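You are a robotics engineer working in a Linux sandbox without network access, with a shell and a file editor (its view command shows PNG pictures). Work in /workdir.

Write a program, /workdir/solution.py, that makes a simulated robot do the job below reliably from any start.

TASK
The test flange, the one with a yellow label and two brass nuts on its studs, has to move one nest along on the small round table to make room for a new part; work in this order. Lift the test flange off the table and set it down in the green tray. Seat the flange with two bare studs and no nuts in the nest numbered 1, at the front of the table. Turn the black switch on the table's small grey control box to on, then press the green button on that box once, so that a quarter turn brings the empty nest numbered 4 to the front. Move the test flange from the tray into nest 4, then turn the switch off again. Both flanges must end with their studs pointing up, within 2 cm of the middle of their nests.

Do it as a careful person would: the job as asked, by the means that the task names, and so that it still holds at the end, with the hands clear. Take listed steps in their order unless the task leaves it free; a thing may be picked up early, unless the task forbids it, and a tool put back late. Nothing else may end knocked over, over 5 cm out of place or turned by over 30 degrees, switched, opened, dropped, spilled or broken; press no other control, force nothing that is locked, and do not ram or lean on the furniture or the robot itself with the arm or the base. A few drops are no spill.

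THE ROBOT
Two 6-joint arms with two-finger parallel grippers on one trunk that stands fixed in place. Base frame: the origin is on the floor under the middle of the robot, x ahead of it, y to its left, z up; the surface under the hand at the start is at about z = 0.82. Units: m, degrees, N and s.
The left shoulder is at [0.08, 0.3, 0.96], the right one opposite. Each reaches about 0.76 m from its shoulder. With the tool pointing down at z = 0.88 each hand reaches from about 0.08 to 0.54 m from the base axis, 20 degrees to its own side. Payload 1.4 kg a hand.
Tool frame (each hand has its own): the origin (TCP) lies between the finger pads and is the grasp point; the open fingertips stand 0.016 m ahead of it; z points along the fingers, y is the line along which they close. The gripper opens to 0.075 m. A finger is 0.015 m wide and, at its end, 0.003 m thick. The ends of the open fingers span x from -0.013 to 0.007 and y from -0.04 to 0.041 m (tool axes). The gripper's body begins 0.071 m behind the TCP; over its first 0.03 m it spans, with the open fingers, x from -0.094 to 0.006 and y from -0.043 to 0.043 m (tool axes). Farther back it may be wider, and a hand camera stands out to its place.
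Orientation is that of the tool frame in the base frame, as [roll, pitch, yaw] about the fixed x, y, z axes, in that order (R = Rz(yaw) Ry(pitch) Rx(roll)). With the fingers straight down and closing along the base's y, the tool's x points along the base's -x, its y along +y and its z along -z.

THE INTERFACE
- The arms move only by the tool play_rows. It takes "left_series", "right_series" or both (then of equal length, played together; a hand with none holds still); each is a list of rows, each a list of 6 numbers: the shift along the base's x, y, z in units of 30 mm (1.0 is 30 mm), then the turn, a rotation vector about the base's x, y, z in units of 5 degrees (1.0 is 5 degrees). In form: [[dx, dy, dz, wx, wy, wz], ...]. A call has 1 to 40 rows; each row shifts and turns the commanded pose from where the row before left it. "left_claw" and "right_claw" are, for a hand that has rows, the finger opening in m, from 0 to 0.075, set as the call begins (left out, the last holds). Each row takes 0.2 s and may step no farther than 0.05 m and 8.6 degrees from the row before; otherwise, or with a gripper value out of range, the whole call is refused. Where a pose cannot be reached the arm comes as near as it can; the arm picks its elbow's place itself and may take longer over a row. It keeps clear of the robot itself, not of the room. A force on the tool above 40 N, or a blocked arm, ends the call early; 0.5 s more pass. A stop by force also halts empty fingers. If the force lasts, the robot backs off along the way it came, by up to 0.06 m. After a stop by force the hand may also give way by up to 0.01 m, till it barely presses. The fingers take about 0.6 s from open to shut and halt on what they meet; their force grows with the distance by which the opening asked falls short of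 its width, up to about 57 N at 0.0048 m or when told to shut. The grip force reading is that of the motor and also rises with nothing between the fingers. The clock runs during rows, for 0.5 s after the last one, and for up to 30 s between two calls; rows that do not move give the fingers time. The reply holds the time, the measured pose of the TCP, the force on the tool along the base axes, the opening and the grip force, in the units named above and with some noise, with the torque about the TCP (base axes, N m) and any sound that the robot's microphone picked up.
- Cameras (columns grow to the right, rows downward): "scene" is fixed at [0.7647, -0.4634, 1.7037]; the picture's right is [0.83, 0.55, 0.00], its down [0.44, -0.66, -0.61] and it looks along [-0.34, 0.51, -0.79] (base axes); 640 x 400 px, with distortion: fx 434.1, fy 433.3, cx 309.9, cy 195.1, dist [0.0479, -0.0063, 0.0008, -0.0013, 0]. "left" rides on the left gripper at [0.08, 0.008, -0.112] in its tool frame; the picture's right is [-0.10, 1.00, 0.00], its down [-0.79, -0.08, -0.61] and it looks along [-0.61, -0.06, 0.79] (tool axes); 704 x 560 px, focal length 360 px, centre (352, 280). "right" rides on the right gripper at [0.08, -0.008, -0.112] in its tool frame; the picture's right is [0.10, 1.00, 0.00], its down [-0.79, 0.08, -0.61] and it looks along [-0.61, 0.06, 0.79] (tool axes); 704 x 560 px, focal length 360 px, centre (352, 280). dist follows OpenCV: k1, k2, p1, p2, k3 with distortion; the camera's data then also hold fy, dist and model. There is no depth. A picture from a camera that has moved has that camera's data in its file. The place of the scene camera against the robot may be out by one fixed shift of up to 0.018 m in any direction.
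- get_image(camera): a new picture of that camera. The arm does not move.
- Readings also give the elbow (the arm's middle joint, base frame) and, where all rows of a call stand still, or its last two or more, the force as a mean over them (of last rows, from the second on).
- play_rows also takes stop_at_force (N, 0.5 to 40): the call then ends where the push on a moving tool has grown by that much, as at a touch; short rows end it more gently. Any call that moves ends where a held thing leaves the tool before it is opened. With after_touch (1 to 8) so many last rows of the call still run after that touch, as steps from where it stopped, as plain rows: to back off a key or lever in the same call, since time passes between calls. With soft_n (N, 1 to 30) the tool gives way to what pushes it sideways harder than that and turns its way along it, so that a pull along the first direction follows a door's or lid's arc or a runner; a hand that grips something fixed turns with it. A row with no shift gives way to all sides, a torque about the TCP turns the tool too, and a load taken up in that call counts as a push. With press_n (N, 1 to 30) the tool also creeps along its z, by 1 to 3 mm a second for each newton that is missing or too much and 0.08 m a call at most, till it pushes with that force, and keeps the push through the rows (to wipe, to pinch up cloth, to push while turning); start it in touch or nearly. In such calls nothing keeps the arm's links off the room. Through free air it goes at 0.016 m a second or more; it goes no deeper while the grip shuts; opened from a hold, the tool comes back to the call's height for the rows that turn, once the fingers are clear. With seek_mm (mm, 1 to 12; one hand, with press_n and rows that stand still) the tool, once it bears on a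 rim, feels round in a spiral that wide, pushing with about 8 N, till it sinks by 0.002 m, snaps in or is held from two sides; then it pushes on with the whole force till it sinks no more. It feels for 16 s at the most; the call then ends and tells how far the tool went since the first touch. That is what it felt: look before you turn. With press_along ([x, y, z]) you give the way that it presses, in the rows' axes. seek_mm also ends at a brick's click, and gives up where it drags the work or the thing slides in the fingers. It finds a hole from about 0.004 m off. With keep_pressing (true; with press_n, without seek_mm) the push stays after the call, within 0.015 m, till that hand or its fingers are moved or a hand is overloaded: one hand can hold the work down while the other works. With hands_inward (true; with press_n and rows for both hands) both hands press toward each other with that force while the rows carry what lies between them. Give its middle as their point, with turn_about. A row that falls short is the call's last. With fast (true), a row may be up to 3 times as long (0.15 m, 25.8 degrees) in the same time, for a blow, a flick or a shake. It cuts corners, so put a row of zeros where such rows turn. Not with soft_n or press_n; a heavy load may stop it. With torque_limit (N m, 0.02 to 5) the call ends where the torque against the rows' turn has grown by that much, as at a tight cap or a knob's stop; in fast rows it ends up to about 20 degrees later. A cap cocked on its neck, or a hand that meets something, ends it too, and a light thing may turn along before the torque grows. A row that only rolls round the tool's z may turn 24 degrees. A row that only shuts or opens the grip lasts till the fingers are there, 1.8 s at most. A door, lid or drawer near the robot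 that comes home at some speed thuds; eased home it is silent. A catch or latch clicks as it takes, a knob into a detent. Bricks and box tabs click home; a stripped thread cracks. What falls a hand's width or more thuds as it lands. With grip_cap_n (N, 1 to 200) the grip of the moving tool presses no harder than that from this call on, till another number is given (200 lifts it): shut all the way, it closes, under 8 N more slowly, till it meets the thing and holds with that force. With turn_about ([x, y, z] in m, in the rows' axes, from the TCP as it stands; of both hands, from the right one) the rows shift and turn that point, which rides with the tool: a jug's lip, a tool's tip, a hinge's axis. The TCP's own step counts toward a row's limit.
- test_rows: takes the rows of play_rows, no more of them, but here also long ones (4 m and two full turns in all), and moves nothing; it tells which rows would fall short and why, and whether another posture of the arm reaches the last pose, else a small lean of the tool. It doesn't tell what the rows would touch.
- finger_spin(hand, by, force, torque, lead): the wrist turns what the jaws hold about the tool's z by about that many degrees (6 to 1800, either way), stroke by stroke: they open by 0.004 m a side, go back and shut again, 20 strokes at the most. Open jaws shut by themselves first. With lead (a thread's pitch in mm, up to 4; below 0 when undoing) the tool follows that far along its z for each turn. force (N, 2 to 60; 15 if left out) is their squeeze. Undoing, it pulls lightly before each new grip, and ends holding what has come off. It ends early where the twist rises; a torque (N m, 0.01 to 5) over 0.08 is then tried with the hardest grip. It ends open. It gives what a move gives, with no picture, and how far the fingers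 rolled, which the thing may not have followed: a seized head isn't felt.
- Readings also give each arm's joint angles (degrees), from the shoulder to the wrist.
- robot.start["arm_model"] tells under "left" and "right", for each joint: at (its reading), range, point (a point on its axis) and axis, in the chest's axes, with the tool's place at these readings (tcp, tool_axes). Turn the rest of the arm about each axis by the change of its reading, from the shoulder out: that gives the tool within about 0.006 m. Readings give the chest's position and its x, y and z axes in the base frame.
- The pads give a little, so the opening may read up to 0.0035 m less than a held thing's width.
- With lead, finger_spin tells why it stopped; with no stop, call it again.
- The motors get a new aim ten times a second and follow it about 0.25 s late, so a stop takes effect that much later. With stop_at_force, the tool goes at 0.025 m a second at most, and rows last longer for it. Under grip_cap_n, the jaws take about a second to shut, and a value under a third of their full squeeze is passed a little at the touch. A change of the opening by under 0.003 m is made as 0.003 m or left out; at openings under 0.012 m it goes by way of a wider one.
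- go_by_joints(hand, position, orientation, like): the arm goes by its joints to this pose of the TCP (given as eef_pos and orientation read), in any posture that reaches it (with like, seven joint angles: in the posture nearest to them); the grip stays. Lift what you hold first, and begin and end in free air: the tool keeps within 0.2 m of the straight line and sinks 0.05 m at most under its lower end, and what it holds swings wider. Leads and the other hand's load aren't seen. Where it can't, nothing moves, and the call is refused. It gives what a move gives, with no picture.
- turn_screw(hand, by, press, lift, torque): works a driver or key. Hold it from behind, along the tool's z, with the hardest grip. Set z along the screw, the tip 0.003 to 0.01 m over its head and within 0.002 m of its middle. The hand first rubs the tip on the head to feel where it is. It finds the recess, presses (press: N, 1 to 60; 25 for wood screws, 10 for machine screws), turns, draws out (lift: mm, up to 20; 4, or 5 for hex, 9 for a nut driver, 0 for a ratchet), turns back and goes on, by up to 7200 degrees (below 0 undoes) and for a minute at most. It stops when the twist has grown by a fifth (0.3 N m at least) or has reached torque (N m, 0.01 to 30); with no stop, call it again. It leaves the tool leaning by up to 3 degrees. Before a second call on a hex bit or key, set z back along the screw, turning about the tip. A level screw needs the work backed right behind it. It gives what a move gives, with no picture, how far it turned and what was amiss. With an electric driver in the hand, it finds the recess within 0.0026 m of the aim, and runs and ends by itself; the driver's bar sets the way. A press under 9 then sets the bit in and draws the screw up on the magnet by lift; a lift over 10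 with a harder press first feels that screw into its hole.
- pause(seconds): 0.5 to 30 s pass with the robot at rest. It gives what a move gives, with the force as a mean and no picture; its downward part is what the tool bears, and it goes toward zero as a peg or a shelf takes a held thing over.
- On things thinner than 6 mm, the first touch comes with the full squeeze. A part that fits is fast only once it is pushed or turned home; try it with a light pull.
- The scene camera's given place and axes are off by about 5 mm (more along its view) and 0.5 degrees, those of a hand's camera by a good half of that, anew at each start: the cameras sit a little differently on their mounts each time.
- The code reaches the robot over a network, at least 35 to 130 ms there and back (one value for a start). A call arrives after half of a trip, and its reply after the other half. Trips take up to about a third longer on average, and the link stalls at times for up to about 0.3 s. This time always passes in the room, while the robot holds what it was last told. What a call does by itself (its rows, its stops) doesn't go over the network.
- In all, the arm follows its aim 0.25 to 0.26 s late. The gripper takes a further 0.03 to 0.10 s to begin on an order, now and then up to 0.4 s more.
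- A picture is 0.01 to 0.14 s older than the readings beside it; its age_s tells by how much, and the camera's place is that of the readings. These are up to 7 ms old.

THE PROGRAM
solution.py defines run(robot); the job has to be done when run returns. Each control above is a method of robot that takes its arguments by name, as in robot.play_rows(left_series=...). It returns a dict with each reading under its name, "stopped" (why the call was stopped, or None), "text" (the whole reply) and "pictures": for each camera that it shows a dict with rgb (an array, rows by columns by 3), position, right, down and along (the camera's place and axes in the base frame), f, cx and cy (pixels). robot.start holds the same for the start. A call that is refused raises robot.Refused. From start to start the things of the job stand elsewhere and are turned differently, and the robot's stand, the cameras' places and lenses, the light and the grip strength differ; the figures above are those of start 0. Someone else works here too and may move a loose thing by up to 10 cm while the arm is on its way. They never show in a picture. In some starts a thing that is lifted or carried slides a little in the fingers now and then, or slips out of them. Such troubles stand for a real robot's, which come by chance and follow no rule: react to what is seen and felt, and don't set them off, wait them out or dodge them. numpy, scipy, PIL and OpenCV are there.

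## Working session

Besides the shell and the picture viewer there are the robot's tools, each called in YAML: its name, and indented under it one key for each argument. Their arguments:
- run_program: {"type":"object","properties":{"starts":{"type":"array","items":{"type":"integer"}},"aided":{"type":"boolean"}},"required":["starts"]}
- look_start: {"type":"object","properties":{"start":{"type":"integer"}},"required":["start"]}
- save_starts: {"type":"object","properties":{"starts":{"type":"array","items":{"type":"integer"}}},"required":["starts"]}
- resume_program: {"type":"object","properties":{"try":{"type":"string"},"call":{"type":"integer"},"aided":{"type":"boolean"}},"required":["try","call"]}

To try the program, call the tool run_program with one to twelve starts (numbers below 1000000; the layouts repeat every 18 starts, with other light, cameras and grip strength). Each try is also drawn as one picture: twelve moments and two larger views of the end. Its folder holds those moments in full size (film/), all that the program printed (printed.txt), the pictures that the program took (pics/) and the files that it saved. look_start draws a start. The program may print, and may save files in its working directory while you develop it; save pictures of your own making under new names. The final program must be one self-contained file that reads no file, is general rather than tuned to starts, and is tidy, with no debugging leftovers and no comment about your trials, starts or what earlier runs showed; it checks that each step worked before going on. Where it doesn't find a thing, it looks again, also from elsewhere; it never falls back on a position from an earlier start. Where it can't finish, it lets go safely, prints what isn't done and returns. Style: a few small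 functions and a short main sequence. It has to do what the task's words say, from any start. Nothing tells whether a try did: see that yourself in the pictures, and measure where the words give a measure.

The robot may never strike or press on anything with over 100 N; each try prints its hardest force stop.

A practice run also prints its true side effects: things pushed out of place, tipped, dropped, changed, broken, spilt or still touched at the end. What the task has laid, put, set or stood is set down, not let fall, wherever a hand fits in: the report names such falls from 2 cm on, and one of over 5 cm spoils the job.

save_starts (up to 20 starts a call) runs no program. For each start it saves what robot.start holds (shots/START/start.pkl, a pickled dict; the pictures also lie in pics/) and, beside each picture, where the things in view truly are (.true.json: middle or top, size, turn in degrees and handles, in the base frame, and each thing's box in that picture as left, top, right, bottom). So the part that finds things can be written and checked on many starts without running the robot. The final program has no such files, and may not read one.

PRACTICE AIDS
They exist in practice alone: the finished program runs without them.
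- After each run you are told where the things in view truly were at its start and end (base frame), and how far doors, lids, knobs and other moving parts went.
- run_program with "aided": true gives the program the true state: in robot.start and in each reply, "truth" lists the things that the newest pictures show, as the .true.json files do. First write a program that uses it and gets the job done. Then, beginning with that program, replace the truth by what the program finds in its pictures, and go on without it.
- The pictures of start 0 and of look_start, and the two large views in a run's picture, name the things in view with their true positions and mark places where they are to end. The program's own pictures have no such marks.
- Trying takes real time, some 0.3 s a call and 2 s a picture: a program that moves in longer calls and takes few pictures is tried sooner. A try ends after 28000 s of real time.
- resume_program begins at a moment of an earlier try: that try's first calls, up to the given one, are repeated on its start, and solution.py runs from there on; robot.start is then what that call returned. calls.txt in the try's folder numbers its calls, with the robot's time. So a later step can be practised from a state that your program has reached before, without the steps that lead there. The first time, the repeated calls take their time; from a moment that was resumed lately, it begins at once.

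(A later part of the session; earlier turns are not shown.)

```bash
cd /workdir/dev; ls; wc -l s1_geom.py s2_vis.py s3_arm.py s4_cell.py s5_task.py; cat build.sh; cat s1_geom.py s2_vis.py
```

```text
arm.py
b1.py
b2.py
b3.py
build.sh
clean.py
devlib.py
ds.py
dv.py
e1.py
e2.py
explib.py
f1.py
f2.py
f3.py
fm.py
j1.py
j2.py
j3.py
j4.py
j5.py
kin.py
m1.py
n1.py
old
q1.py
s1_geom.py
s2_vis.py
s3_arm.py
s4_cell.py
s5_task.py
sheet.py
shim.py
st.py
t1.py
t10.py
t11.py
t12.py
t13.py
t2.py
t3.py
t4.py
t5.py
t6.py
t7.py
t8.py
t9.py
tune.py
vf.py
vis.py
w1.py
x1.py
x1a.py
x2.py
  216 s1_geom.py
  138 s2_vis.py
  198 s3_arm.py
  275 s4_cell.py
  258 s5_task.py
 1085 total
#!/bin/bash
cd /workdir/dev; cat s1_geom.py s2_vis.py s3_arm.py s4_cell.py s5_task.py > clean.py
if [ "$1" == clean ]; then cp clean.py ../solution.py; else cat clean.py shim.py $1 > ../solution.py; fi
python3 -c "import ast;ast.parse(open('../solution.py').read())"
"""Moves the test flange one nest along on the round table and seats the bare flange in its place.

Things are found by fitting their outlines to the edges in a picture. The round table is the common
landmark for the three cameras. The arms are soft, so each aim allows for the load on the hand.
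"""
from dataclasses import dataclass
from functools import partial
from itertools import product

import cv2
import numpy as np
from numpy.linalg import inv, norm
from scipy.spatial import ConvexHull
from scipy.spatial.transform import Rotation

BENCH, TRAY_FLOOR, TRAY_RIM, BOX_TOP, TABLE_TOP = 0.82, 0.823, 0.86, 0.86, 0.888
TABLE_RADIUS, NEST_RADIUS = 0.19, 0.128
TRAY_HALF = np.array([0.13, 0.095])
STUD, STUD_TOP = 0.046, 0.034
BUTTON = np.array([0.0, -0.061, 0.009])
OFF, ON = 45.0, -45.0
TRAVEL_HEIGHT = 0.96
LEAST_BEND, EASY_BEND = 21.0, 32.0
OPEN, AJAR = 0.075, 0.04
TIP, PINCH = np.array([0.006, 0, 0.016]), np.array([0.006, 0, 0.009])  # points on the fingers' lower edge


class Stuck(Exception):
    """A step cannot be finished."""


# ---------------------------------------------------------------- poses (4 x 4, single or stacked)

def pose(p=(0, 0, 0), R=np.eye(3)):
    T = np.zeros(np.broadcast_shapes(np.shape(p)[:-1], np.shape(R)[:-2]) + (4, 4))
    T[..., :3, :3], T[..., :3, 3], T[..., 3, 3] = R, p, 1
    return T


def turn(axes, angles):
    return Rotation.from_euler(axes, angles, degrees=True).as_matrix()


def unit(v):
    return v / norm(v, axis=-1, keepdims=True)


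def dot(a, b):
    return (a * b).sum(-1, keepdims=True)


def flat(x, y, z, yaw=0.0):
    return pose((x, y, z), turn("z", yaw))


def hand_pose(p, heading, lean):
    """Fingers down and then leaned outward toward the heading, closing level."""
    return pose(p, turn("ZY", np.stack(np.broadcast_arrays(heading, 180.0 - np.asarray(lean)), -1)))


def apply(T, X):
    return np.asarray(X, float) @ np.swapaxes(T[..., :3, :3], -1, -2) + (T[:3, 3] if T.ndim == 2 else T[:, None, :3, 3])


def nudge(T, d):
    """The pose shifted by d[:3] and turned on the spot by the rotation vector d[3:]."""
    return pose(T[..., :3, 3] + d[..., :3], Rotation.from_rotvec(d[..., 3:]).as_matrix() @ T[..., :3, :3])


def gap(A, B):
    return np.r_[A[:3, 3] - B[:3, 3], Rotation.from_matrix(A[:3, :3] @ B[:3, :3].T).as_rotvec()]


def lifted(T, dz):
    return pose((0, 0, dz)) @ T


def apart(A, B):
    return norm(A[:2, 3] - B[:2, 3])


def yaw_of(T):
    return np.degrees(np.arctan2(T[1, 0], T[0, 0]))


def tilt_of(T):
    return np.degrees(np.arccos(np.clip(T[2, 2], -1, 1)))


def spread(across, height, tilt, yaw):
    return np.r_[across, across, height, np.radians([tilt, tilt, yaw])]


# ---------------------------------------------------------------- outlines
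# An edge is a row of point (3), direction (3) and sign (1: darker on its left, -1: lighter, 0: either).
# A model gives the edges of a thing that show from an eye point, both in the thing's own frame.

def circle(x, y, r, n=72):
    a = np.arange(n) * 2 * np.pi / n
    return np.c_[x + r * np.cos(a), y + r * np.sin(a)]


def oblong(x, y, length, width, yaw=0.0):
    corners = np.array([[-1, -1, 0], [1, -1, 0], [1, 1, 0], [-1, 1, 0]]) * [length / 2, width / 2, 0]
    return apply(flat(x, y, 0, yaw), corners)[:, :2]


def hull(*parts):
    points = np.vstack(parts)
    return points[ConvexHull(points).vertices]


def loop(xy, z, step, sign=1):
    xy = np.vstack([xy, xy[:1]])
    s = np.r_[0, np.cumsum(norm(np.diff(xy, axis=0), axis=1))]
    n = max(4, round(s[-1] / step))
    at = (np.arange(n) + 0.5) * s[-1] / n
    a, b = (np.c_[np.interp(at + e, s, xy[:, 0]), np.interp(at + e, s, xy[:, 1])] for e in (-1e-4, 1e-4))
    return np.c_[(a + b) / 2, np.full(n, z), (b - a) / norm(b - a, axis=1)[:, None], np.zeros(n), np.full(n, sign)]


def placed(T, edges):
    return np.c_[apply(T, edges[:, :3]), edges[:, 3:6] @ T[:3, :3].T, edges[:, 6]]


def side(edges, eye, way, least=0.0):
    """The part of a loop that faces the eye (way 1) or faces away from it (way -1)."""
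    to = eye[:2] - edges[:, :2]
    return edges[way * (to[:, 0] * edges[:, 4] - to[:, 1] * edges[:, 3]) > least * norm(to, axis=1)]


def uprights(xy, heights, eye, sign=1):
    """The left and right borders of an upright prism."""
    to = xy - eye[:2]
    ahead = to.mean(0)
    bearing = to @ [ahead[1], -ahead[0]] / (to @ ahead)
    return np.array([[*xy[i], z, 0, 0, k, sign] for k, i in ((1, bearing.argmax()), (-1, bearing.argmin())) for z in heights])


def not_behind(edges, eye, x, radius, height):
    """The edges that a post at (x, 0) does not hide."""
    ray = eye - edges[:, :3]
    t = (([x, 0] - edges[:, :2]) * ray[:, :2]).sum(1) / (ray[:, :2] ** 2).sum(1)
    near = edges[:, :3] + t[:, None] * ray
    return edges[(t < 0) | (norm(near[:, :2] - [x, 0], axis=1) > radius) | (near[:, 2] > height)]


PLATE = hull(circle(0, 0, 0.0355), circle(STUD, 0, 0.0127), circle(-STUD, 0, 0.0127))
FINGER = np.array([[-0.035, 0.002, -0.014], [-0.0064, 0.0006, 0.016], [0.006, 0.0006, 0.016],
                   [0.006, 0.0031, 0.016], [0.006, 0.006, -0.004], [0.006, 0.015, -0.03]])


def flange_model(eye, nuts):
    close, bore = norm(eye) < 0.25, circle(0, 0, 0.0238)
    floor = side(loop(bore, 0, 0.005, -1), eye, -1, 0.5)
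    floor = floor[norm(floor[:, :2] + (eye[:2] - floor[:, :2]) * 0.006 / max(eye[2], 0.007), axis=1) < 0.024]
    plate = [floor, side(loop(circle(0, 0, 0.0244), 0.006, 0.005, 0), eye, 1),
             side(loop(PLATE, 0.0058, 0.005, 0), eye, -1), side(loop(PLATE, 0.0004, 0.005, 0 if close else 1), eye, 1)]
    if close:
        plate += [side(loop(PLATE, 0.0052, 0.005, -1), eye, 1, 0.2), side(loop(bore, 0.0042, 0.005), eye, -1, 0.3)]
    plate, posts = np.vstack(plate), []
    for x in (STUD, -STUD):
        plate = not_behind(plate, eye, x, 0.006, STUD_TOP)
        posts += [uprights(circle(x, 0, 0.0047), np.arange(0.017 if nuts else 0.010, 0.0315, 0.002 if close else 0.004), eye, 0),
                  side(loop(circle(x, 0, 0.0038), STUD_TOP + 0.0004, 0.002, 0), eye, -1, 0.3)]
        if nuts:
            plate, nut = not_behind(plate, eye, x, 0.011, 0.016), circle(x, 0, 0.0097, 6)
            posts += [side(loop(nut, 0.0062, 0.0032), eye, 1, 0.2), uprights(nut, (0.008, 0.010, 0.012), eye)]
            if close:
                posts.append(side(loop(nut, 0.014, 0.0032, -1), eye, 1, 0.2))
    return np.vstack([plate] + posts)


def ring_model(eye):
    """The dark ring that shows in an empty nest."""
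    return np.vstack([loop(circle(0, 0, 0.034), 0, 0.006), loop(circle(0, 0, 0.024), 0, 0.006, -1)])


def table_model(eye):
    quarter = [loop(oblong(-0.066, 0, 0.022, 0.022), 0, 0.0055)]
    for a, b in product((1, -1), repeat=2):
        quarter.append(loop(oblong(a * 0.029 - NEST_RADIUS, b * 0.038, 0.007, 0.028, a * b * 29), 0.001, 0.007))
    quarters = [placed(flat(0, 0, 0, yaw), np.vstack(quarter)) for yaw in (0, 90, 180, 270)]
    return np.vstack(quarters + [loop(circle(0, 0, TABLE_RADIUS, 180), -0.0005, 0.012, 0), loop(circle(0, 0, 0.03), 0.001, 0.008)])


def tray_model(eye):
    rim, foot = (hull(*[circle(x, y, 0.014) for x, y in oblong(0, 0, *(2 * TRAY_HALF - less))]) for less in (0.029, 0.037))
    return np.vstack([side(loop(rim, TRAY_RIM - BENCH, 0.008), eye, -1), side(loop(foot, 0, 0.008), eye, 1)])


def box_model(eye):
    """Display, labels, button and the foot of the switch, about the axis of the switch."""
    button = circle(*BUTTON[:2], 0.0108)
    return np.vstack([loop(oblong(0.0533, -0.0272, 0.0196, 0.0888), 0, 0.005),
                      loop(oblong(-0.0265, 0, 0.0104, 0.046), 0, 0.006, -1),
                      loop(oblong(-0.0223, BUTTON[1], 0.0104, 0.042), 0, 0.006, -1),
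                      side(loop(button, 0.0083, 0.003), eye, -1), side(loop(button, 0.0016, 0.003), eye, 1),
                      side(loop(circle(0, 0, 0.0133), 0.002, 0.003), eye, 1)])


def blade_model(eye):
    blade = hull(oblong(0, 0, 0.0307, 0.0045), oblong(0, 0, 0.0272, 0.008))
    return np.vstack([side(loop(blade, 0.0233, 0.002), eye, -1), uprights(blade, np.linspace(0.012, 0.021, 6), eye),
                      loop(oblong(0.0076, 0, 0.0107, 0.0027), 0.025, 0.0015, -1)])


def fingers_model(eye):
    edges = []
    for k in (1, -1):
        corners = (FINGER + [0, OPEN / 2, 0]) * [1, k, 1]
        for a, b, n in zip(corners, corners[1:], (10, 4, 2, 7, 8)):
            edges += [[*(a + (i + 0.5) / n * (b - a)), *((b - a) / norm(b - a)), -k] for i in range(n)]
    return np.array(edges)


# ---------------------------------------------------------------- fitting outlines to pictures

@dataclass
class Fit:
    pose: np.ndarray
    support: float
    shown: float


def camera_pose(picture):
    axes = np.array([picture["right"], picture["down"], picture["along"]]).T
    return pose(picture["position"], Rotation.from_matrix(axes).as_matrix())


class View:
    """A picture with its camera's pose, its gradients, and a mask of where it shows the room."""

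    def __init__(self, picture, T, green=False):
        self.picture, self.T = picture, T
        self.K = np.array([[picture["f"], 0, picture["cx"] - 0.5], [0, picture.get("fy", picture["f"]), picture["cy"] - 0.5], [0, 0, 1]])
        rgb = cv2.undistort(np.ascontiguousarray(picture["rgb"], np.uint8), self.K, np.array(picture.get("dist", np.zeros(5)), float))
        self.colour = np.log(cv2.GaussianBlur(np.float32(rgb), (0, 0), 0.8) + 20)
        shade = np.maximum(self.colour[..., 0], self.colour[..., 2]) - self.colour[..., 1] if green else self.colour.min(2)
        self.gx, self.gy = cv2.Sobel(shade, -1, 1, 0, scale=0.125), cv2.Sobel(shade, -1, 0, 1, scale=0.125)
        self.free = np.pad(np.ones(np.subtract(shade.shape, 6), np.uint8), 3)

    def green(self):
        """The same view with the edges of green things only."""
        view = View(self.picture, self.T, green=True)
        view.free = self.free
        return view

    def hide(self, points):
        points = points[apply(inv(self.T), points)[:, 2] > 0.01]
        if len(points):
            outline = [cv2.convexHull(np.int32(self.project(points)))]
            cv2.fillPoly(self.free, outline, 0)
            cv2.polylines(self.free, outline, True, 0, 7)

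    def eye(self, T):
        return apply(inv(T), self.T[:3, 3])

    def project(self, X):
        c = (X - self.T[:3, 3]) @ self.T[:3, :3]
        return c[..., :2] / np.maximum(c[..., 2:], 0.01) * self.K.diagonal()[:2] + self.K[:2, 2]

    def ground(self, uv, z):
        ray = self.T[:3, :3] @ inv(self.K) @ [*uv, 1]
        return self.T[:3, 3] + ray * (z - self.T[2, 3]) / ray[2]

    def normals(self, X, D):
        uv = self.project(X)
        d = self.project(X + 1e-4 * D) - uv
        return uv, d[..., ::-1] * [-1, 1] / (norm(d, axis=-1, keepdims=True) + 1e-12)

    @staticmethod
    def sample(image, uv):
        grid = np.float32(uv).reshape(len(uv), -1, 2)
        return cv2.remap(image, grid, None, cv2.INTER_LINEAR).reshape(uv.shape[:-1] + image.shape[2:])

    def match(self, edges, reach):
        """For each edge: pixel, normal, offset to the best edge of the picture, its merit, and whether it shows."""
        uv, n = self.normals(edges[:, :3], edges[:, 3:6])
        offsets = np.arange(-2 * reach, 2 * reach + 0.01, 0.25 if reach < 3 else 0.5)
        line = uv[:, None] + offsets[:, None] * n[:, None]
        gx, gy = self.sample(self.gx, line), self.sample(self.gy, line)
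        g = gx * n[:, :1] + gy * n[:, 1:]
        g = np.where(edges[:, 6:] == 0, np.abs(g), g * edges[:, 6:]).clip(0)
        peak = np.pad((g[:, 1:-1] >= g[:, :-2]) & (g[:, 1:-1] > g[:, 2:]), ((0, 0), (1, 1))) * self.sample(self.free, line)
        size = np.hypot(gx, gy) + 1e-6
        merit = peak * g ** 2 / (size ** 2 + 0.02 ** 2) * (g / size) ** 4 * np.exp(-0.5 * (offsets / reach) ** 2)
        best = np.argmax(merit * np.sqrt(g), 1)
        return uv, n, offsets[best], merit[np.arange(len(edges)), best], self.sample(self.free, uv) > 0

    def support(self, model, T, reach=1.0):
        *_, merit, shown = self.match(placed(T, model(self.eye(T))), reach)
        return merit[shown].sum() / max(1, shown.sum()), shown.mean()

    def refine(self, model, T, prior, sigma, reach):
        """Pulls the model onto the picture's edges from up to about reach pixels away."""
        for reach in np.geomspace(reach, 1, 7):
            edges = placed(T, model(self.eye(T)))
            uv, n, offset, merit, shown = self.match(edges, reach)
            slope = np.stack([((self.project(edges[:, :3] + 1e-5 * e) - uv) * n).sum(1) / 1e-5 for e in np.eye(3)], 1)
            J, step = np.c_[slope, np.cross(edges[:, :3] - T[:3, 3], slope)], np.zeros(6)
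            for _ in range(4):
                w = shown * merit / (1 + ((offset - J @ step) / (0.6 * reach)) ** 2) / max(1.5, reach) ** 2
                step = np.linalg.solve(J.T @ (J * w[:, None]) + np.diag(sigma ** -2.0), J.T @ (w * offset) - gap(T, prior) / sigma ** 2)
            T = nudge(T, step)
        return Fit(T, *self.support(model, T))

    def edge_maps(self, reach):
        """How clearly an edge of each of 16 directions lies within reach of each pixel: signed, then unsigned."""
        size = np.hypot(self.gx, self.gy) + 1e-6
        strength = self.free * size ** 2 / (size ** 2 + 0.025 ** 2)
        disc = cv2.getStructuringElement(cv2.MORPH_ELLIPSE, (2 * reach + 1,) * 2)
        maps = []
        for a in np.arange(16) * np.pi / 8:
            along = ((self.gx * np.cos(a) + self.gy * np.sin(a)) / size).clip(0) ** 16
            maps.append(cv2.blur(cv2.dilate(np.float32(strength * along), disc), (reach | 1,) * 2))
        signed = np.array(maps)
        unsigned = np.maximum(signed, np.roll(signed, 8, 0))
        return np.concatenate([m - 0.7 * m.mean(0) for m in (signed, unsigned)]) * self.free

    def best_nudges(self, maps, model, T, nudges, count):
        edges = model(self.eye(T))
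        edges = edges[np.linspace(0, len(edges) - 1, min(len(edges), 130)).astype(int)]
        scores = []
        for part in np.array_split(nudges, 1 + len(nudges) // 3000):
            poses = nudge(T, part)
            ways = edges[:, 3:6] * np.where(edges[:, 6:] < 0, -1, 1) @ np.swapaxes(poses[:, :3, :3], 1, 2)
            uv, n = self.normals(apply(poses, edges[:, :3]), ways)
            k = np.rint(np.arctan2(n[..., 1], n[..., 0]) * 8 / np.pi).astype(int) % 16 + 16 * (edges[:, 6] == 0)
            u, v = (np.rint(uv[..., i]).clip(0, maps.shape[2 - i] - 1).astype(int) for i in (0, 1))
            scores.extend(maps[k, v, u].mean(1))
        return [(scores[i], nudge(T, nudges[i])) for i in np.argsort(scores)[:-count - 1:-1]]

    def search(self, model, guess, span, yaws=(0,), slack=0.004, samples=20000):
        """The best fits within span of the guess, turned by each of the yaws; the best comes first."""
        rng = np.random.default_rng(0)
        reach = int(np.clip(round(slack * self.K[0, 0] / norm(self.eye(guess))), 1, 8))
        maps, rough, distinct = self.edge_maps(reach), [], []
        for yaw in yaws:
            prior = pose(guess[:3, 3], turn("z", yaw) @ guess[:3, :3])
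            nudges = rng.uniform(-1, 1, (samples // len(yaws), 6)) * span
            rough += [(score, T, prior) for score, T in self.best_nudges(maps, model, prior, nudges, 60)]
        for score, T, prior in sorted(rough, key=lambda r: -r[0]):
            if len(distinct) < 24 and all(apart(T, U) > 2 * slack or abs(yaw_of(T) - yaw_of(U)) > 10 for _, U, _ in distinct):
                distinct.append((score, T, prior))
        for i, (score, T, prior) in enumerate(distinct):
            for scale in (1, 0.7, 0.5):
                nudges = rng.normal(size=(200, 6)) * scale * np.minimum(span / 2, spread(slack, slack, 1.7, 3.5))
                (score, T), = self.best_nudges(maps, model, T, np.vstack([np.zeros(6), nudges]), 1)
            distinct[i] = score, T, prior
        fits = [self.refine(model, T, prior, 0.7 * span, reach) for _, T, prior in sorted(distinct, key=lambda r: -r[0])[:6]]
        return sorted(fits, key=lambda fit: -fit.support * fit.shown)
```

```bash
cd /workdir/dev; cat s3_arm.py s4_cell.py
```

```text
# ---------------------------------------------------------------- one arm

STIFFNESS = np.array([80, 80, 80, 10, 10, 10])  # N m per rad, from the shoulder to the tool's roll
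FINGER_HULL = np.vstack([FINGER, [[0.007, 0.034, -0.058], [-0.075, 0.002, -0.058], [-0.075, 0.034, -0.058]]])
BODY_HULL = np.array(list(product((0.007, -0.094), (-0.075, 0.075), (-0.058, -0.085))))


class Arm:
    """Poses are those of the fingers in the room. They differ from what the motors read by self.errors:
    an angle for each joint, then a small shift and turn of the tool, learnt from looking at the round table."""

    def __init__(self, robot, hand, readings):
        self.robot, self.hand, self.readings = robot, hand, readings
        self.errors, self.load = np.zeros(12), None
        self.doubt = np.diag(np.r_[np.radians([0.7, 1.3, 1.8, 2.2, 2, 2.5]), spread(0.002, 0.003, 0.3, 0.3)] ** 2)
        self.aim = self.target = self.read()
        model = readings["arm_model"][hand]
        points = np.array(model["point"]) + readings["chest position"]
        axis = np.array(model["axis"][5])
        wrist = points[5] + (points[6] - points[5]) @ axis * axis
        self.base = np.r_[points[0, :2], points[1, 2]]
        self.links = [norm(b - a) for a, b in zip([self.base, *points[[1, 3, 4]]], [*points[[1, 3, 4]], wrist])]
        self.wrist = np.array(model["tool_axes"]) @ (wrist - model["tcp"] - readings["chest position"])
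        picture = robot.start["pictures"][hand]
        mount = inv(self.read()) @ camera_pose(picture)
        fingers = View(picture, mount).refine(fingers_model, np.eye(4), np.eye(4), spread(0.003, 0.003, 0.3, 0.3), 9)
        self.lens = inv(fingers.pose) @ mount if fingers.support > 0.5 else mount

    def reading(self, name):
        return self.readings[f"{self.hand}_{name}"]

    def read(self):
        return pose(self.reading("eef_pos"), turn("xyz", self.reading("orientation")))

    def holds(self):
        return self.reading("opening") > 0.003

    def bearing(self, p):
        return np.degrees(np.arctan2(p[..., 1] - self.base[1], p[..., 0] - self.base[0]))

    def posture(self, read):
        """For poses as read: the elbow's bend in degrees (0 where a joint is at its limit), and how the tool
        shifts and turns with each of the twelve errors."""
        offset, upper, fore, hand = self.links
        R, up = read[..., :3, :3], np.array([0.0, 0.0, 1.0])
        wrist, z = read[..., :3, 3] + R @ self.wrist, R[..., 2]
        out = unit((wrist - self.base) * [1, 1, 0])
        across = np.cross(up, out)
        link = unit(z - dot(z, across) * across)
        shoulder, knuckle, swing = self.base + offset * out, wrist - hand * link, np.cross(across, link)
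        u, h = dot(knuckle - shoulder, out), dot(knuckle - shoulder, up)
        bend = np.arccos(((u ** 2 + h ** 2 - upper ** 2 - fore ** 2) / (2 * upper * fore)).clip(-1, 1))
        rise = np.arctan2(u, h) - np.arctan2(fore * np.sin(bend), upper + fore * np.cos(bend))
        elbow = shoulder + upper * (np.sin(rise) * out + np.cos(rise) * up)
        pitch = np.degrees(np.pi - np.arctan2(dot(link, out), -dot(link, up)) - rise - bend) - 13.75
        free = (bend < 2.7) & (np.abs(pitch) < 83) & (np.abs(dot(z, across)) < 0.9) & (dot(swing, R[..., 0]) > -0.2) & (u > 0.03)
        joints = [(self.base, up + 0 * z), (shoulder, across), (elbow, across), (knuckle, across), (wrist, swing), (wrist, z)]
        columns = [(np.cross(axis, read[..., :3, 3] - pivot), axis) for pivot, axis in joints]
        columns += [(R[..., i], 0 * z) for i in range(3)] + [(0 * z, R[..., i]) for i in range(3)]
        return (np.degrees(bend) * free)[..., 0], np.stack([np.concatenate(column, -1) for column in columns], -1)

    def truly(self, read):
        return nudge(read, self.posture(read)[1] @ self.errors)

    def tool(self):
        return self.truly(self.read())

    def as_read(self, T):
        read = T
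        for _ in range(3):
            read = nudge(T, -self.posture(read)[1] @ self.errors)
        return read

    def bend(self, T):
        return self.posture(self.as_read(T))[0]

    def reaches(self, T):
        """With the elbow nearly straight, the arm misses its aims and friction reads as a large force."""
        return self.bend(T) > LEAST_BEND

    def raised(self, T, height):
        """The pose raised to at least that height, and drawn back as far as the arm's reach asks."""
        back = np.arange(0, 0.1, 0.003)[:, None] * unit(np.r_[self.base[:2] - T[:2, 3], 0])
        poses = pose(back) @ lifted(T, max(0.0, height - T[2, 3]))
        return poses[self.reaches(poses).argmax()]

    def over(self, T, height=0.055):
        return self.raised(T, T[2, 3] + height)

    def aim_for(self, T):
        """The pose to command so that the joints give way to T under the load (upward force, point on the tool)."""
        read = self.as_read(T)
        if self.load is None:
            return read
        force, J = np.array([0, 0, self.load[0]]), self.posture(read)[1][:, :6]
        return nudge(read, -J @ (np.r_[force, np.cross(T[:3, :3] @ self.load[1], force)] @ J / STIFFNESS))

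    def play(self, aims, step=0.03, claw=None, rest=0):
        """Runs the commanded pose through the aims; false if the move ended early."""
        rows = []
        for aim in aims:
            d = gap(aim, self.aim)
            n = int(np.ceil(max(norm(d[:3]) / step, norm(d[3:]) / (3.5 * step), 1e-9)))
            rows += [list(np.r_[d[:3] / 0.03, np.degrees(d[3:]) / 5] / n)] * n
            self.aim = aim
        rows += [[0.0] * 6] * rest
        grip = {} if claw is None else {f"{self.hand}_claw": claw}
        for first in range(0, len(rows), 40):
            self.readings.update(self.robot.play_rows(**{f"{self.hand}_series": rows[first:first + 40]}, **grip))
            if self.readings["stopped"] or "out of reach" in self.readings["text"]:
                self.recover()
                return False
        return True

    def recover(self):
        """After a move that ended early, commands a known pose a little above the hand."""
        if not self.holds():
            self.load = None
        self.target = self.raised(self.tool(), self.tool()[2, 3] + 0.015)
        self.aim = self.aim_for(self.target)
        angles = Rotation.from_matrix(self.aim[:3, :3]).as_euler("xyz", degrees=True)
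        try:
            self.readings.update(self.robot.go_by_joints(hand=self.hand, position=list(self.aim[:3, 3]), orientation=list(angles),
                                                         like=self.reading("joint angles")))
        except self.robot.Refused:
            self.target = self.tool()
            self.aim = self.aim_for(self.target)

    def move(self, *targets, **how):
        self.target = targets[-1]
        return self.play([self.aim_for(T) for T in targets], **how)

    def travel(self, T, **how):
        """Goes to T by way of the travel height, unless it is close by."""
        near = norm(gap(T, self.target) * [1, 1, 0, 0.15, 0.15, 0.15]) < 0.025
        return self.move(*([] if near else [self.raised(U, TRAVEL_HEIGHT) for U in (self.target, T)]), T, **how)

    def settle(self, across=0.002, height=0.002):
        """Takes out what friction has left between the hand and its target, harder where the hand sticks."""
        last = np.inf
        for _ in range(6):
            d = gap(self.target, self.tool())
            if norm(d[:2]) < across and abs(d[2]) < height:
                break
            last, d[2] = d[2], d[2] * (1.6 if abs(d[2] - last) < 0.001 else 0.85)
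            aim = nudge(self.aim, d)
            if norm(gap(aim, self.aim_for(self.target))[:3]) > 0.035 or not self.play([aim]):
                return False
        return True

    def descend(self, T, **within):
        """Comes down to T from above; the hand may overshoot, so the last bit is left to settling."""
        if not self.move(lifted(T, 0.006), step=0.012):
            return False
        self.target = T
        return self.settle(**within)

    def fingers(self, opening):
        return self.play([], claw=opening, rest=3)

    def look(self):
        """A view from the hand's camera, taken with the hand at rest and with the gripper masked."""
        self.play([], rest=1)
        picture = self.robot.get_image(camera=self.hand)["pictures"][self.hand]
        view = View(picture, self.lens)
        for k in (1, -1):
            view.hide((FINGER_HULL + [0, self.reading("opening") / 2, 0]) * [1, k, 1])
        view.hide(BODY_HULL)
        view.T = self.tool() @ self.lens
        return view

    def correct(self, view, seen, true, across=0.0007):
        """Refines the errors so that a landmark appears where it truly is; gives where it appears then."""
        tool, target = view.T @ inv(self.lens), self.as_read(self.target)
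        read, local, before = self.as_read(tool), inv(tool) @ seen, self.errors
        H = self.posture(read)[1]
        H[:3] += np.cross(H[3:].T, true[:3, 3] - read[:3, 3]).T
        self.doubt[6:, 6:] += np.diag(spread(0.001, 0.001, 0.1, 0.1) ** 2)
        gain = self.doubt @ H.T @ inv(H @ self.doubt @ H.T + np.diag(spread(across, 0.0007, 0.25, 0.25) ** 2))
        for _ in range(3):
            self.errors = before + gain @ (gap(true, self.truly(read) @ local) + H @ (self.errors - before))
        self.doubt -= gain @ H @ self.doubt
        view.T, self.target = self.truly(read) @ self.lens, self.truly(target)
        return self.truly(read) @ local

    def vantage(self, p, distance, height, lean, swing=0.0):
        """A pose from which the hand's camera sees the point p."""
        heading = self.bearing(p) + swing
        spot = np.r_[p[:2] - distance * turn("z", heading)[:2, 0], height]
        poses = hand_pose(spot, heading, np.arange(lean, 60, 2.0))
        return self.raised(poses[(self.bend(poses) > EASY_BEND).argmax()], height)

    def park(self):
        home = hand_pose([0.33, 1.1 * self.base[1], 1.02], 0, 25)
        if norm(gap(home, self.target)) > 0.03:
            self.travel(home, claw=OPEN)


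# ---------------------------------------------------------------- the work cell: where things are

@dataclass
class Flange:
    name: str
    nuts: bool
    weight: float
    tip_height: float
    pose: np.ndarray = None

    @property
    def model(self):
        return partial(flange_model, nuts=self.nuts)


def outside(T, half, points):
    """How far the points lie outside an upright oblong block; negative within it."""
    q = np.abs((points[..., :2] - T[:2, 3]) @ T[:2, :2]) - half
    return norm(q.clip(0), axis=-1) + q.max(-1).clip(None, 0)


def first_good(fits, least):
    return next((fit.pose for fit in fits if fit.support > least and fit.shown > 0.4), None)


class Cell:
    def __init__(self, robot):
        self.robot = robot
        self.readings = dict(robot.start)
        self.arms = [Arm(robot, hand, self.readings) for hand in ("left", "right")]
        self.test, self.bare = Flange("test flange", True, 2.3, 0.0165), Flange("bare flange", False, 2.1, 0.0125)
        self.table = self.tray = self.box = None
        self.scene_shift = np.eye(4)

    def scene(self, parked=True):
        for arm in self.arms if parked else ():
            arm.park()
        picture = self.robot.get_image(camera="scene")["pictures"]["scene"]
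        return View(picture, self.scene_shift @ camera_pose(picture))

    def arm_for(self, T):
        return min(self.arms, key=lambda arm: norm(arm.base[:2] - T[:2, 3]))

    def other_arm(self, arm):
        return self.arms[arm is self.arms[0]]

    def other_flange(self, flange):
        return self.bare if flange is self.test else self.test

    def nest(self, quarters=0):
        """The nest that stands so many quarter turns on from the front, as the pose of a flange in it."""
        return self.table @ flat(0, 0, 0, 90 * quarters) @ flat(-NEST_RADIUS, 0, 0, 90)

    def floor_at(self, T):
        if apart(T, self.table) < TABLE_RADIUS and T[2, 3] > TRAY_RIM:
            return TABLE_TOP
        return TRAY_FLOOR if self.tray is not None and outside(self.tray, TRAY_HALF, T[:3, 3]) < 0 else BENCH

    def align(self, arm, view):
        """Corrects the arm's errors on the round table; false if the table does not show."""
        seen = first_good(view.search(table_model, self.table, spread(0.012, 0.01, 1.5, 2), slack=0.005, samples=4000), 0.42)
        if seen is None:
            seen = first_good(view.search(table_model, self.table, spread(0.04, 0.03, 4, 5), slack=0.007), 0.45)
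        if seen is not None:
            arm.correct(view, seen, self.table)
        return seen is not None

    def find_table(self):
        """Finds the round table and brings all three cameras into line with it; gives their views."""
        for _ in range(3):
            scene = self.scene()
            seen = first_good(scene.search(table_model, flat(0.75, 0, TABLE_TOP), spread(0.25, 0.001, 0.3, 6), (-12, 0, 12), 0.007, 50000), 0.35)
            if seen is not None:
                break
        else:
            raise Stuck("the round table is not to be seen")
        seen = scene.refine(table_model, seen, seen, spread(0.03, 0.012, 0.5, 3), 1.5).pose
        views, sights = zip(*[self.sight_table(arm, flat(*seen[:2, 3], TABLE_TOP, yaw_of(seen))) for arm in self.arms])
        self.table = flat(*np.mean(sights, 0)[:2, 3], TABLE_TOP, yaw_of(seen))
        self.scene_shift = pose(self.table[:3, 3] - seen[:3, 3])
        scene.T = self.scene_shift @ scene.T
        for arm, view, sight in zip(self.arms, views, sights):
            arm.correct(view, sight, self.table)
        return [scene, *views]

    def sight_table(self, arm, guess):
        for distance, height in ((0.34, 1.02), (0.30, 1.05), (0.38, 1.0)):
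            arm.travel(arm.vantage(guess[:3, 3], distance, height, 30))
            view = arm.look()
            seen = first_good(view.search(table_model, guess, spread(0.055, 0.045, 6, 7), slack=0.007, samples=50000), 0.45)
            if seen is not None:
                return view, arm.correct(view, seen, guess, across=0.012)
        raise Stuck(f"the {arm.hand} hand does not see the round table")

    def views(self, near):
        """Ever new views of a place: from the scene camera with the arms away, then from the nearer hand."""
        yield self.scene()
        arm = self.arm_for(near)
        for distance, swing in ((0.10, 0), (0.16, 30), (0.16, -30), (0.02, 0)):
            arm.travel(arm.vantage(near[:3, 3], distance, near[2, 3] + 0.18, 10, swing))
            yield arm.look()

    def spot_tray(self, view, guess=None):
        view = view.green()
        if guess is not None:
            fits = view.search(tray_model, guess, spread(0.015, 0.006, 1, 4), slack=0.004, samples=2000)
            return first_good(fits, 0.4)
        green = view.colour[..., 1] - np.maximum(view.colour[..., 0], view.colour[..., 2]) > 0.15
        count, _, stats, middles = cv2.connectedComponentsWithStats(np.uint8(green))
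        if count < 2:
            return None
        x, y, _ = view.ground(middles[1 + stats[1:, cv2.CC_STAT_AREA].argmax()], BENCH + 0.015)
        return first_good(view.search(tray_model, flat(x, y, BENCH), spread(0.07, 0.003, 0.5, 5), range(0, 180, 10), 0.007, 30000), 0.35)

    def check_tray(self, view):
        """Updates the tray's pose; true if it had not moved."""
        before, seen = self.tray, self.spot_tray(view, self.tray)
        if seen is None:
            seen = self.spot_tray(self.scene(parked=False))
        if seen is not None:
            self.tray = seen
        return apart(self.tray, before) < 0.012

    def spot_box(self, view):
        fits = view.search(box_model, flat(0.6, -0.2, BOX_TOP), spread(0.25, 0.003, 0.5, 7), (-14, 0, 14), 0.004, 60000)
        colours = [view.sample(view.colour, view.project(apply(fit.pose, [BUTTON])))[0] for fit in fits]
        return first_good([fit for fit, (r, g, b) in zip(fits, colours) if g > max(r, b) + 0.1], 0.4)

    def check_box(self, view):
        """Updates the box's pose from a close view; false if it does not show there."""
        seen = first_good(view.search(box_model, self.box, spread(0.025, 0.015, 3, 4), slack=0.003, samples=8000), 0.45)
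        if seen is not None:
            self.box = seen
        return seen is not None

    def is_flange(self, view, flange, fit):
        """Whether a fit lies where this flange can lie, and has brass nuts or none as it should."""
        T = fit.pose
        if abs(T[2, 3] - self.floor_at(T)) > 0.02 or T[2, 3] < TRAY_RIM and apart(T, self.table) < TABLE_RADIUS - 0.03:
            return False
        eye = view.eye(T)
        nuts = np.vstack([side(loop(circle(x, 0, 0.008), z, 0.004), eye, 1) for x in (STUD, -STUD) for z in (0.009, 0.012)])
        around = loop(PLATE * 1.2, 0, 0.01)
        warmth = [np.median(view.sample(view.colour, view.project(apply(T, e[:, :3]))) @ [1, 0, -1]) for e in (nuts, around)]
        return (warmth[0] - warmth[1] > 0.2) == flange.nuts

    def hide_tray_walls(self, view):
        corners = apply(self.tray, np.c_[oblong(0, 0, *(2 * TRAY_HALF)), np.zeros(4)])
        for a, b in zip(corners, np.roll(corners, -1, 0)):
            if np.cross(view.T[:3, 3] - a, b - a)[2] > 0:
                view.hide(np.array([a + t * (b - a) + [0, 0, z] for t in np.linspace(0, 1, 12) for z in (0, TRAY_RIM - BENCH)]))

    def spot_flange(self, view, flange, guess):
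        """The flange close to where it is thought to be."""
        if self.floor_at(guess) == TRAY_FLOOR:
            self.hide_tray_walls(view)
        fits = view.search(flange.model, guess, spread(0.015, 0.007, 5, 8), slack=0.002, samples=30000)
        return first_good([fit for fit in fits if self.is_flange(view, flange, fit)], 0.45)

    def seek_flange(self, view, flange, near, within):
        """The flange anywhere within that distance, turned any way, on the bench, in the tray or on the round table."""
        fits = []
        for z in (BENCH, TABLE_TOP):
            fits += view.search(flange.model, flat(*near[:2, 3], z), spread(within, 0.004, 1.5, 6), range(0, 180, 12), 0.004, int(2e6 * within ** 2))
        taken = [T for T in (self.nest(1), self.nest(2), self.nest(3), self.other_flange(flange).pose) if T is not None]
        fits = [fit for fit in fits if min(apart(fit.pose, T) for T in taken) > 0.05 and self.is_flange(view, flange, fit)]
        return first_good(sorted(fits, key=lambda fit: -fit.support * fit.shown), 0.42)

    def find(self, what, spot, near, first_views=()):
        """Tries spot on the views at hand and then on new ones."""
        for views in (first_views, self.views(near)):
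            for view in views:
                found = spot(view)
                if found is not None:
                    return found
        raise Stuck(f"the {what} is not to be seen")

    def survey(self):
        scene, *hands = self.find_table()
        front, bench = self.nest(), self.table @ flat(-0.32, 0, BENCH - TABLE_TOP)
        self.tray = self.find("green tray", self.spot_tray, bench @ flat(0, 0.2, 0), [scene])
        self.box = self.find("control box", self.spot_box, bench @ flat(0.1, -0.2, 0), [scene])
        self.test.pose = self.find(self.test.name, partial(self.seek_flange, flange=self.test, near=front, within=0.1), front, hands)
        self.bare.pose = self.find(self.bare.name, partial(self.seek_flange, flange=self.bare, near=bench, within=0.22), bench, [scene])

    def room(self, points, flange):
        """How far each row of points keeps from the furniture and from the flange that is not being moved."""
        other = self.other_flange(flange)
        tray, z = outside(self.tray, TRAY_HALF, points), points[..., 2]
        blocks = [(np.abs(tray + 0.003) - 0.003, TRAY_RIM), (tray, TRAY_FLOOR),
                  (norm(points[..., :2] - self.table[:2, 3], axis=-1) - TABLE_RADIUS, TABLE_TOP),
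                  (outside(self.box @ flat(0.012, -0.025, 0), [0.056, 0.066], points), BOX_TOP + 0.025),
                  (outside(other.pose, [0.055, 0.03], points), other.pose[2, 3] + STUD_TOP),
                  (points[..., 0] - 0.13, 1.0)]
        return np.min([z - BENCH] + [np.maximum(away - 0.01, z - top) for away, top in blocks], axis=(0, -1))


# ---------------------------------------------------------------- choosing grips and places

HAND = np.array([[0.006, k * y, z] for k in (1, -1) for y, z in ((0.024, 0.016), (0.026, 0), (0.032, -0.015), (0.04, -0.03), (0.054, -0.058), (0.05, -0.085))]
                + [[x, 0, -0.121] for x in (0.03, 0.045, 0.06, 0.072)]
                + [[x, y, z] for x, z in ((0.088, -0.108), (0.1, -0.124), (0.072, -0.121)) for y in (-0.02, 0.02)])


def hand_costs(cell, arm, flange, poses):
    """Infinite where the hand cannot be; else the higher, the tighter, the more askew and the more stretched it is."""
    costs, bend = np.full(len(poses), np.inf), arm.bend(poses)
    reached = bend > LEAST_BEND
    T = poses[reached]
    room = cell.room(apply(T, HAND), flange)
    askew = np.abs(T[:, 2, 1]) + np.abs(np.sin(np.arctan2(-T[:, 0, 1], T[:, 1, 1]) - np.radians(arm.bearing(T[:, :3, 3]))))
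    cost = (0.011 - room).clip(0) / 0.003 + 2 * askew + (EASY_BEND - bend[reached]).clip(0) / 4
    costs[reached] = np.where(room > 0.002, cost, np.inf)
    return costs


def rocked(T, angle):
    """The flange stood on one long side by that angle, which lifts the hand's camera clear."""
    return lifted(T, 0.0355 * abs(np.sin(np.radians(angle)))) @ pose(R=turn("x", angle))


def nest_places(cell):
    options = list(product((0, 180), (0, 6, -6, 15, -15, 30, -30, 50, -50, 70, -70), (0, 5, -5, 10, -10)))
    poses = [rocked(cell.nest() @ flat(0, 0, 0, half + yaw), rock) for half, yaw, rock in options]
    return np.array(poses), np.array([abs(yaw) / 2 + abs(rock) / 2 for _, yaw, rock in options])


def tray_places(cell):
    shifts = np.array(list(product(np.arange(-0.075, 0.08, 0.0125), np.arange(-0.0375, 0.04, 0.0125), [TRAY_FLOOR - BENCH])))
    poses, costs = [], []
    for yaw, rock in product(range(0, 360, 10), (0, 5, -5, 10, -10, 15, -15)):
        T = flat(*cell.tray[:2, 3], BENCH, yaw_of(cell.tray)) @ pose(shifts) @ rocked(flat(0, 0, 0, yaw), rock)
        rim = apply(T, np.c_[PLATE, np.zeros(len(PLATE))][::4])
        margin = np.minimum(-outside(cell.tray, TRAY_HALF - 0.005, rim), norm(rim[..., :2] - cell.table[:2, 3], axis=-1) - TABLE_RADIUS).min(1)
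        poses.append(T[margin > 0.012])
        costs.append(((0.03 - margin).clip(0) / 0.005 + norm(shifts, axis=1) / 0.1 + abs(rock) / 4)[margin > 0.012])
    return np.concatenate(poses), np.concatenate(costs)


def best_place(cell, arm, flange, held, places):
    """The cost and the pose of the hand for setting down a flange that it holds at the pose held."""
    poses = places[0] @ inv(held)
    costs = places[1] + hand_costs(cell, arm, flange, poses)
    return costs.min(), poses[costs.argmin()]


def best_grip(cell, arm, flange):
    """A pose of the hand on one of the studs with which it can also reach the front nest."""
    T = flange.pose
    end, swing, lean = np.array(list(product((STUD, -STUD), range(-70, 71, 7), range(30, 74, 2)))).T
    on_stud = np.c_[end, 0 * end, flange.tip_height + (TIP[2] - PINCH[2]) * np.cos(np.radians(lean))]
    local = hand_pose(on_stud, arm.bearing(T[:3, 3]) - yaw_of(T) + swing, lean) @ pose(-PINCH)
    costs = hand_costs(cell, arm, flange, T @ local) + lean / 5
    best, least, places = None, np.inf, nest_places(cell)
    for i in np.argsort(costs):
        if costs[i] >= least:
            break
        total = costs[i] + min(60, best_place(cell, arm, flange, inv(local[i]), places)[0])
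        if total < least:
            best, least = T @ local[i], total
    if best is None:
        raise Stuck(f"the {flange.name} lies out of the hand's reach")
    return best


def watching_pose(cell, watcher, other_hand, swing):
    """A pose from which the watcher's camera sees the front nest, well clear of the other hand."""
    extent, nest = np.vstack([HAND, BODY_HULL, [[0, 0, -0.2]]]), cell.nest()[:3, 3]
    for distance, more in product(np.arange(0.16, 0.3, 0.02), (0, 12)):
        T = watcher.vantage(nest, distance, 1.0, 30, -(swing + more) * np.sign(watcher.base[1]))
        if norm(apply(T, extent)[:, None] - apply(other_hand, extent), axis=2).min() > 0.1:
            break
    return T
```

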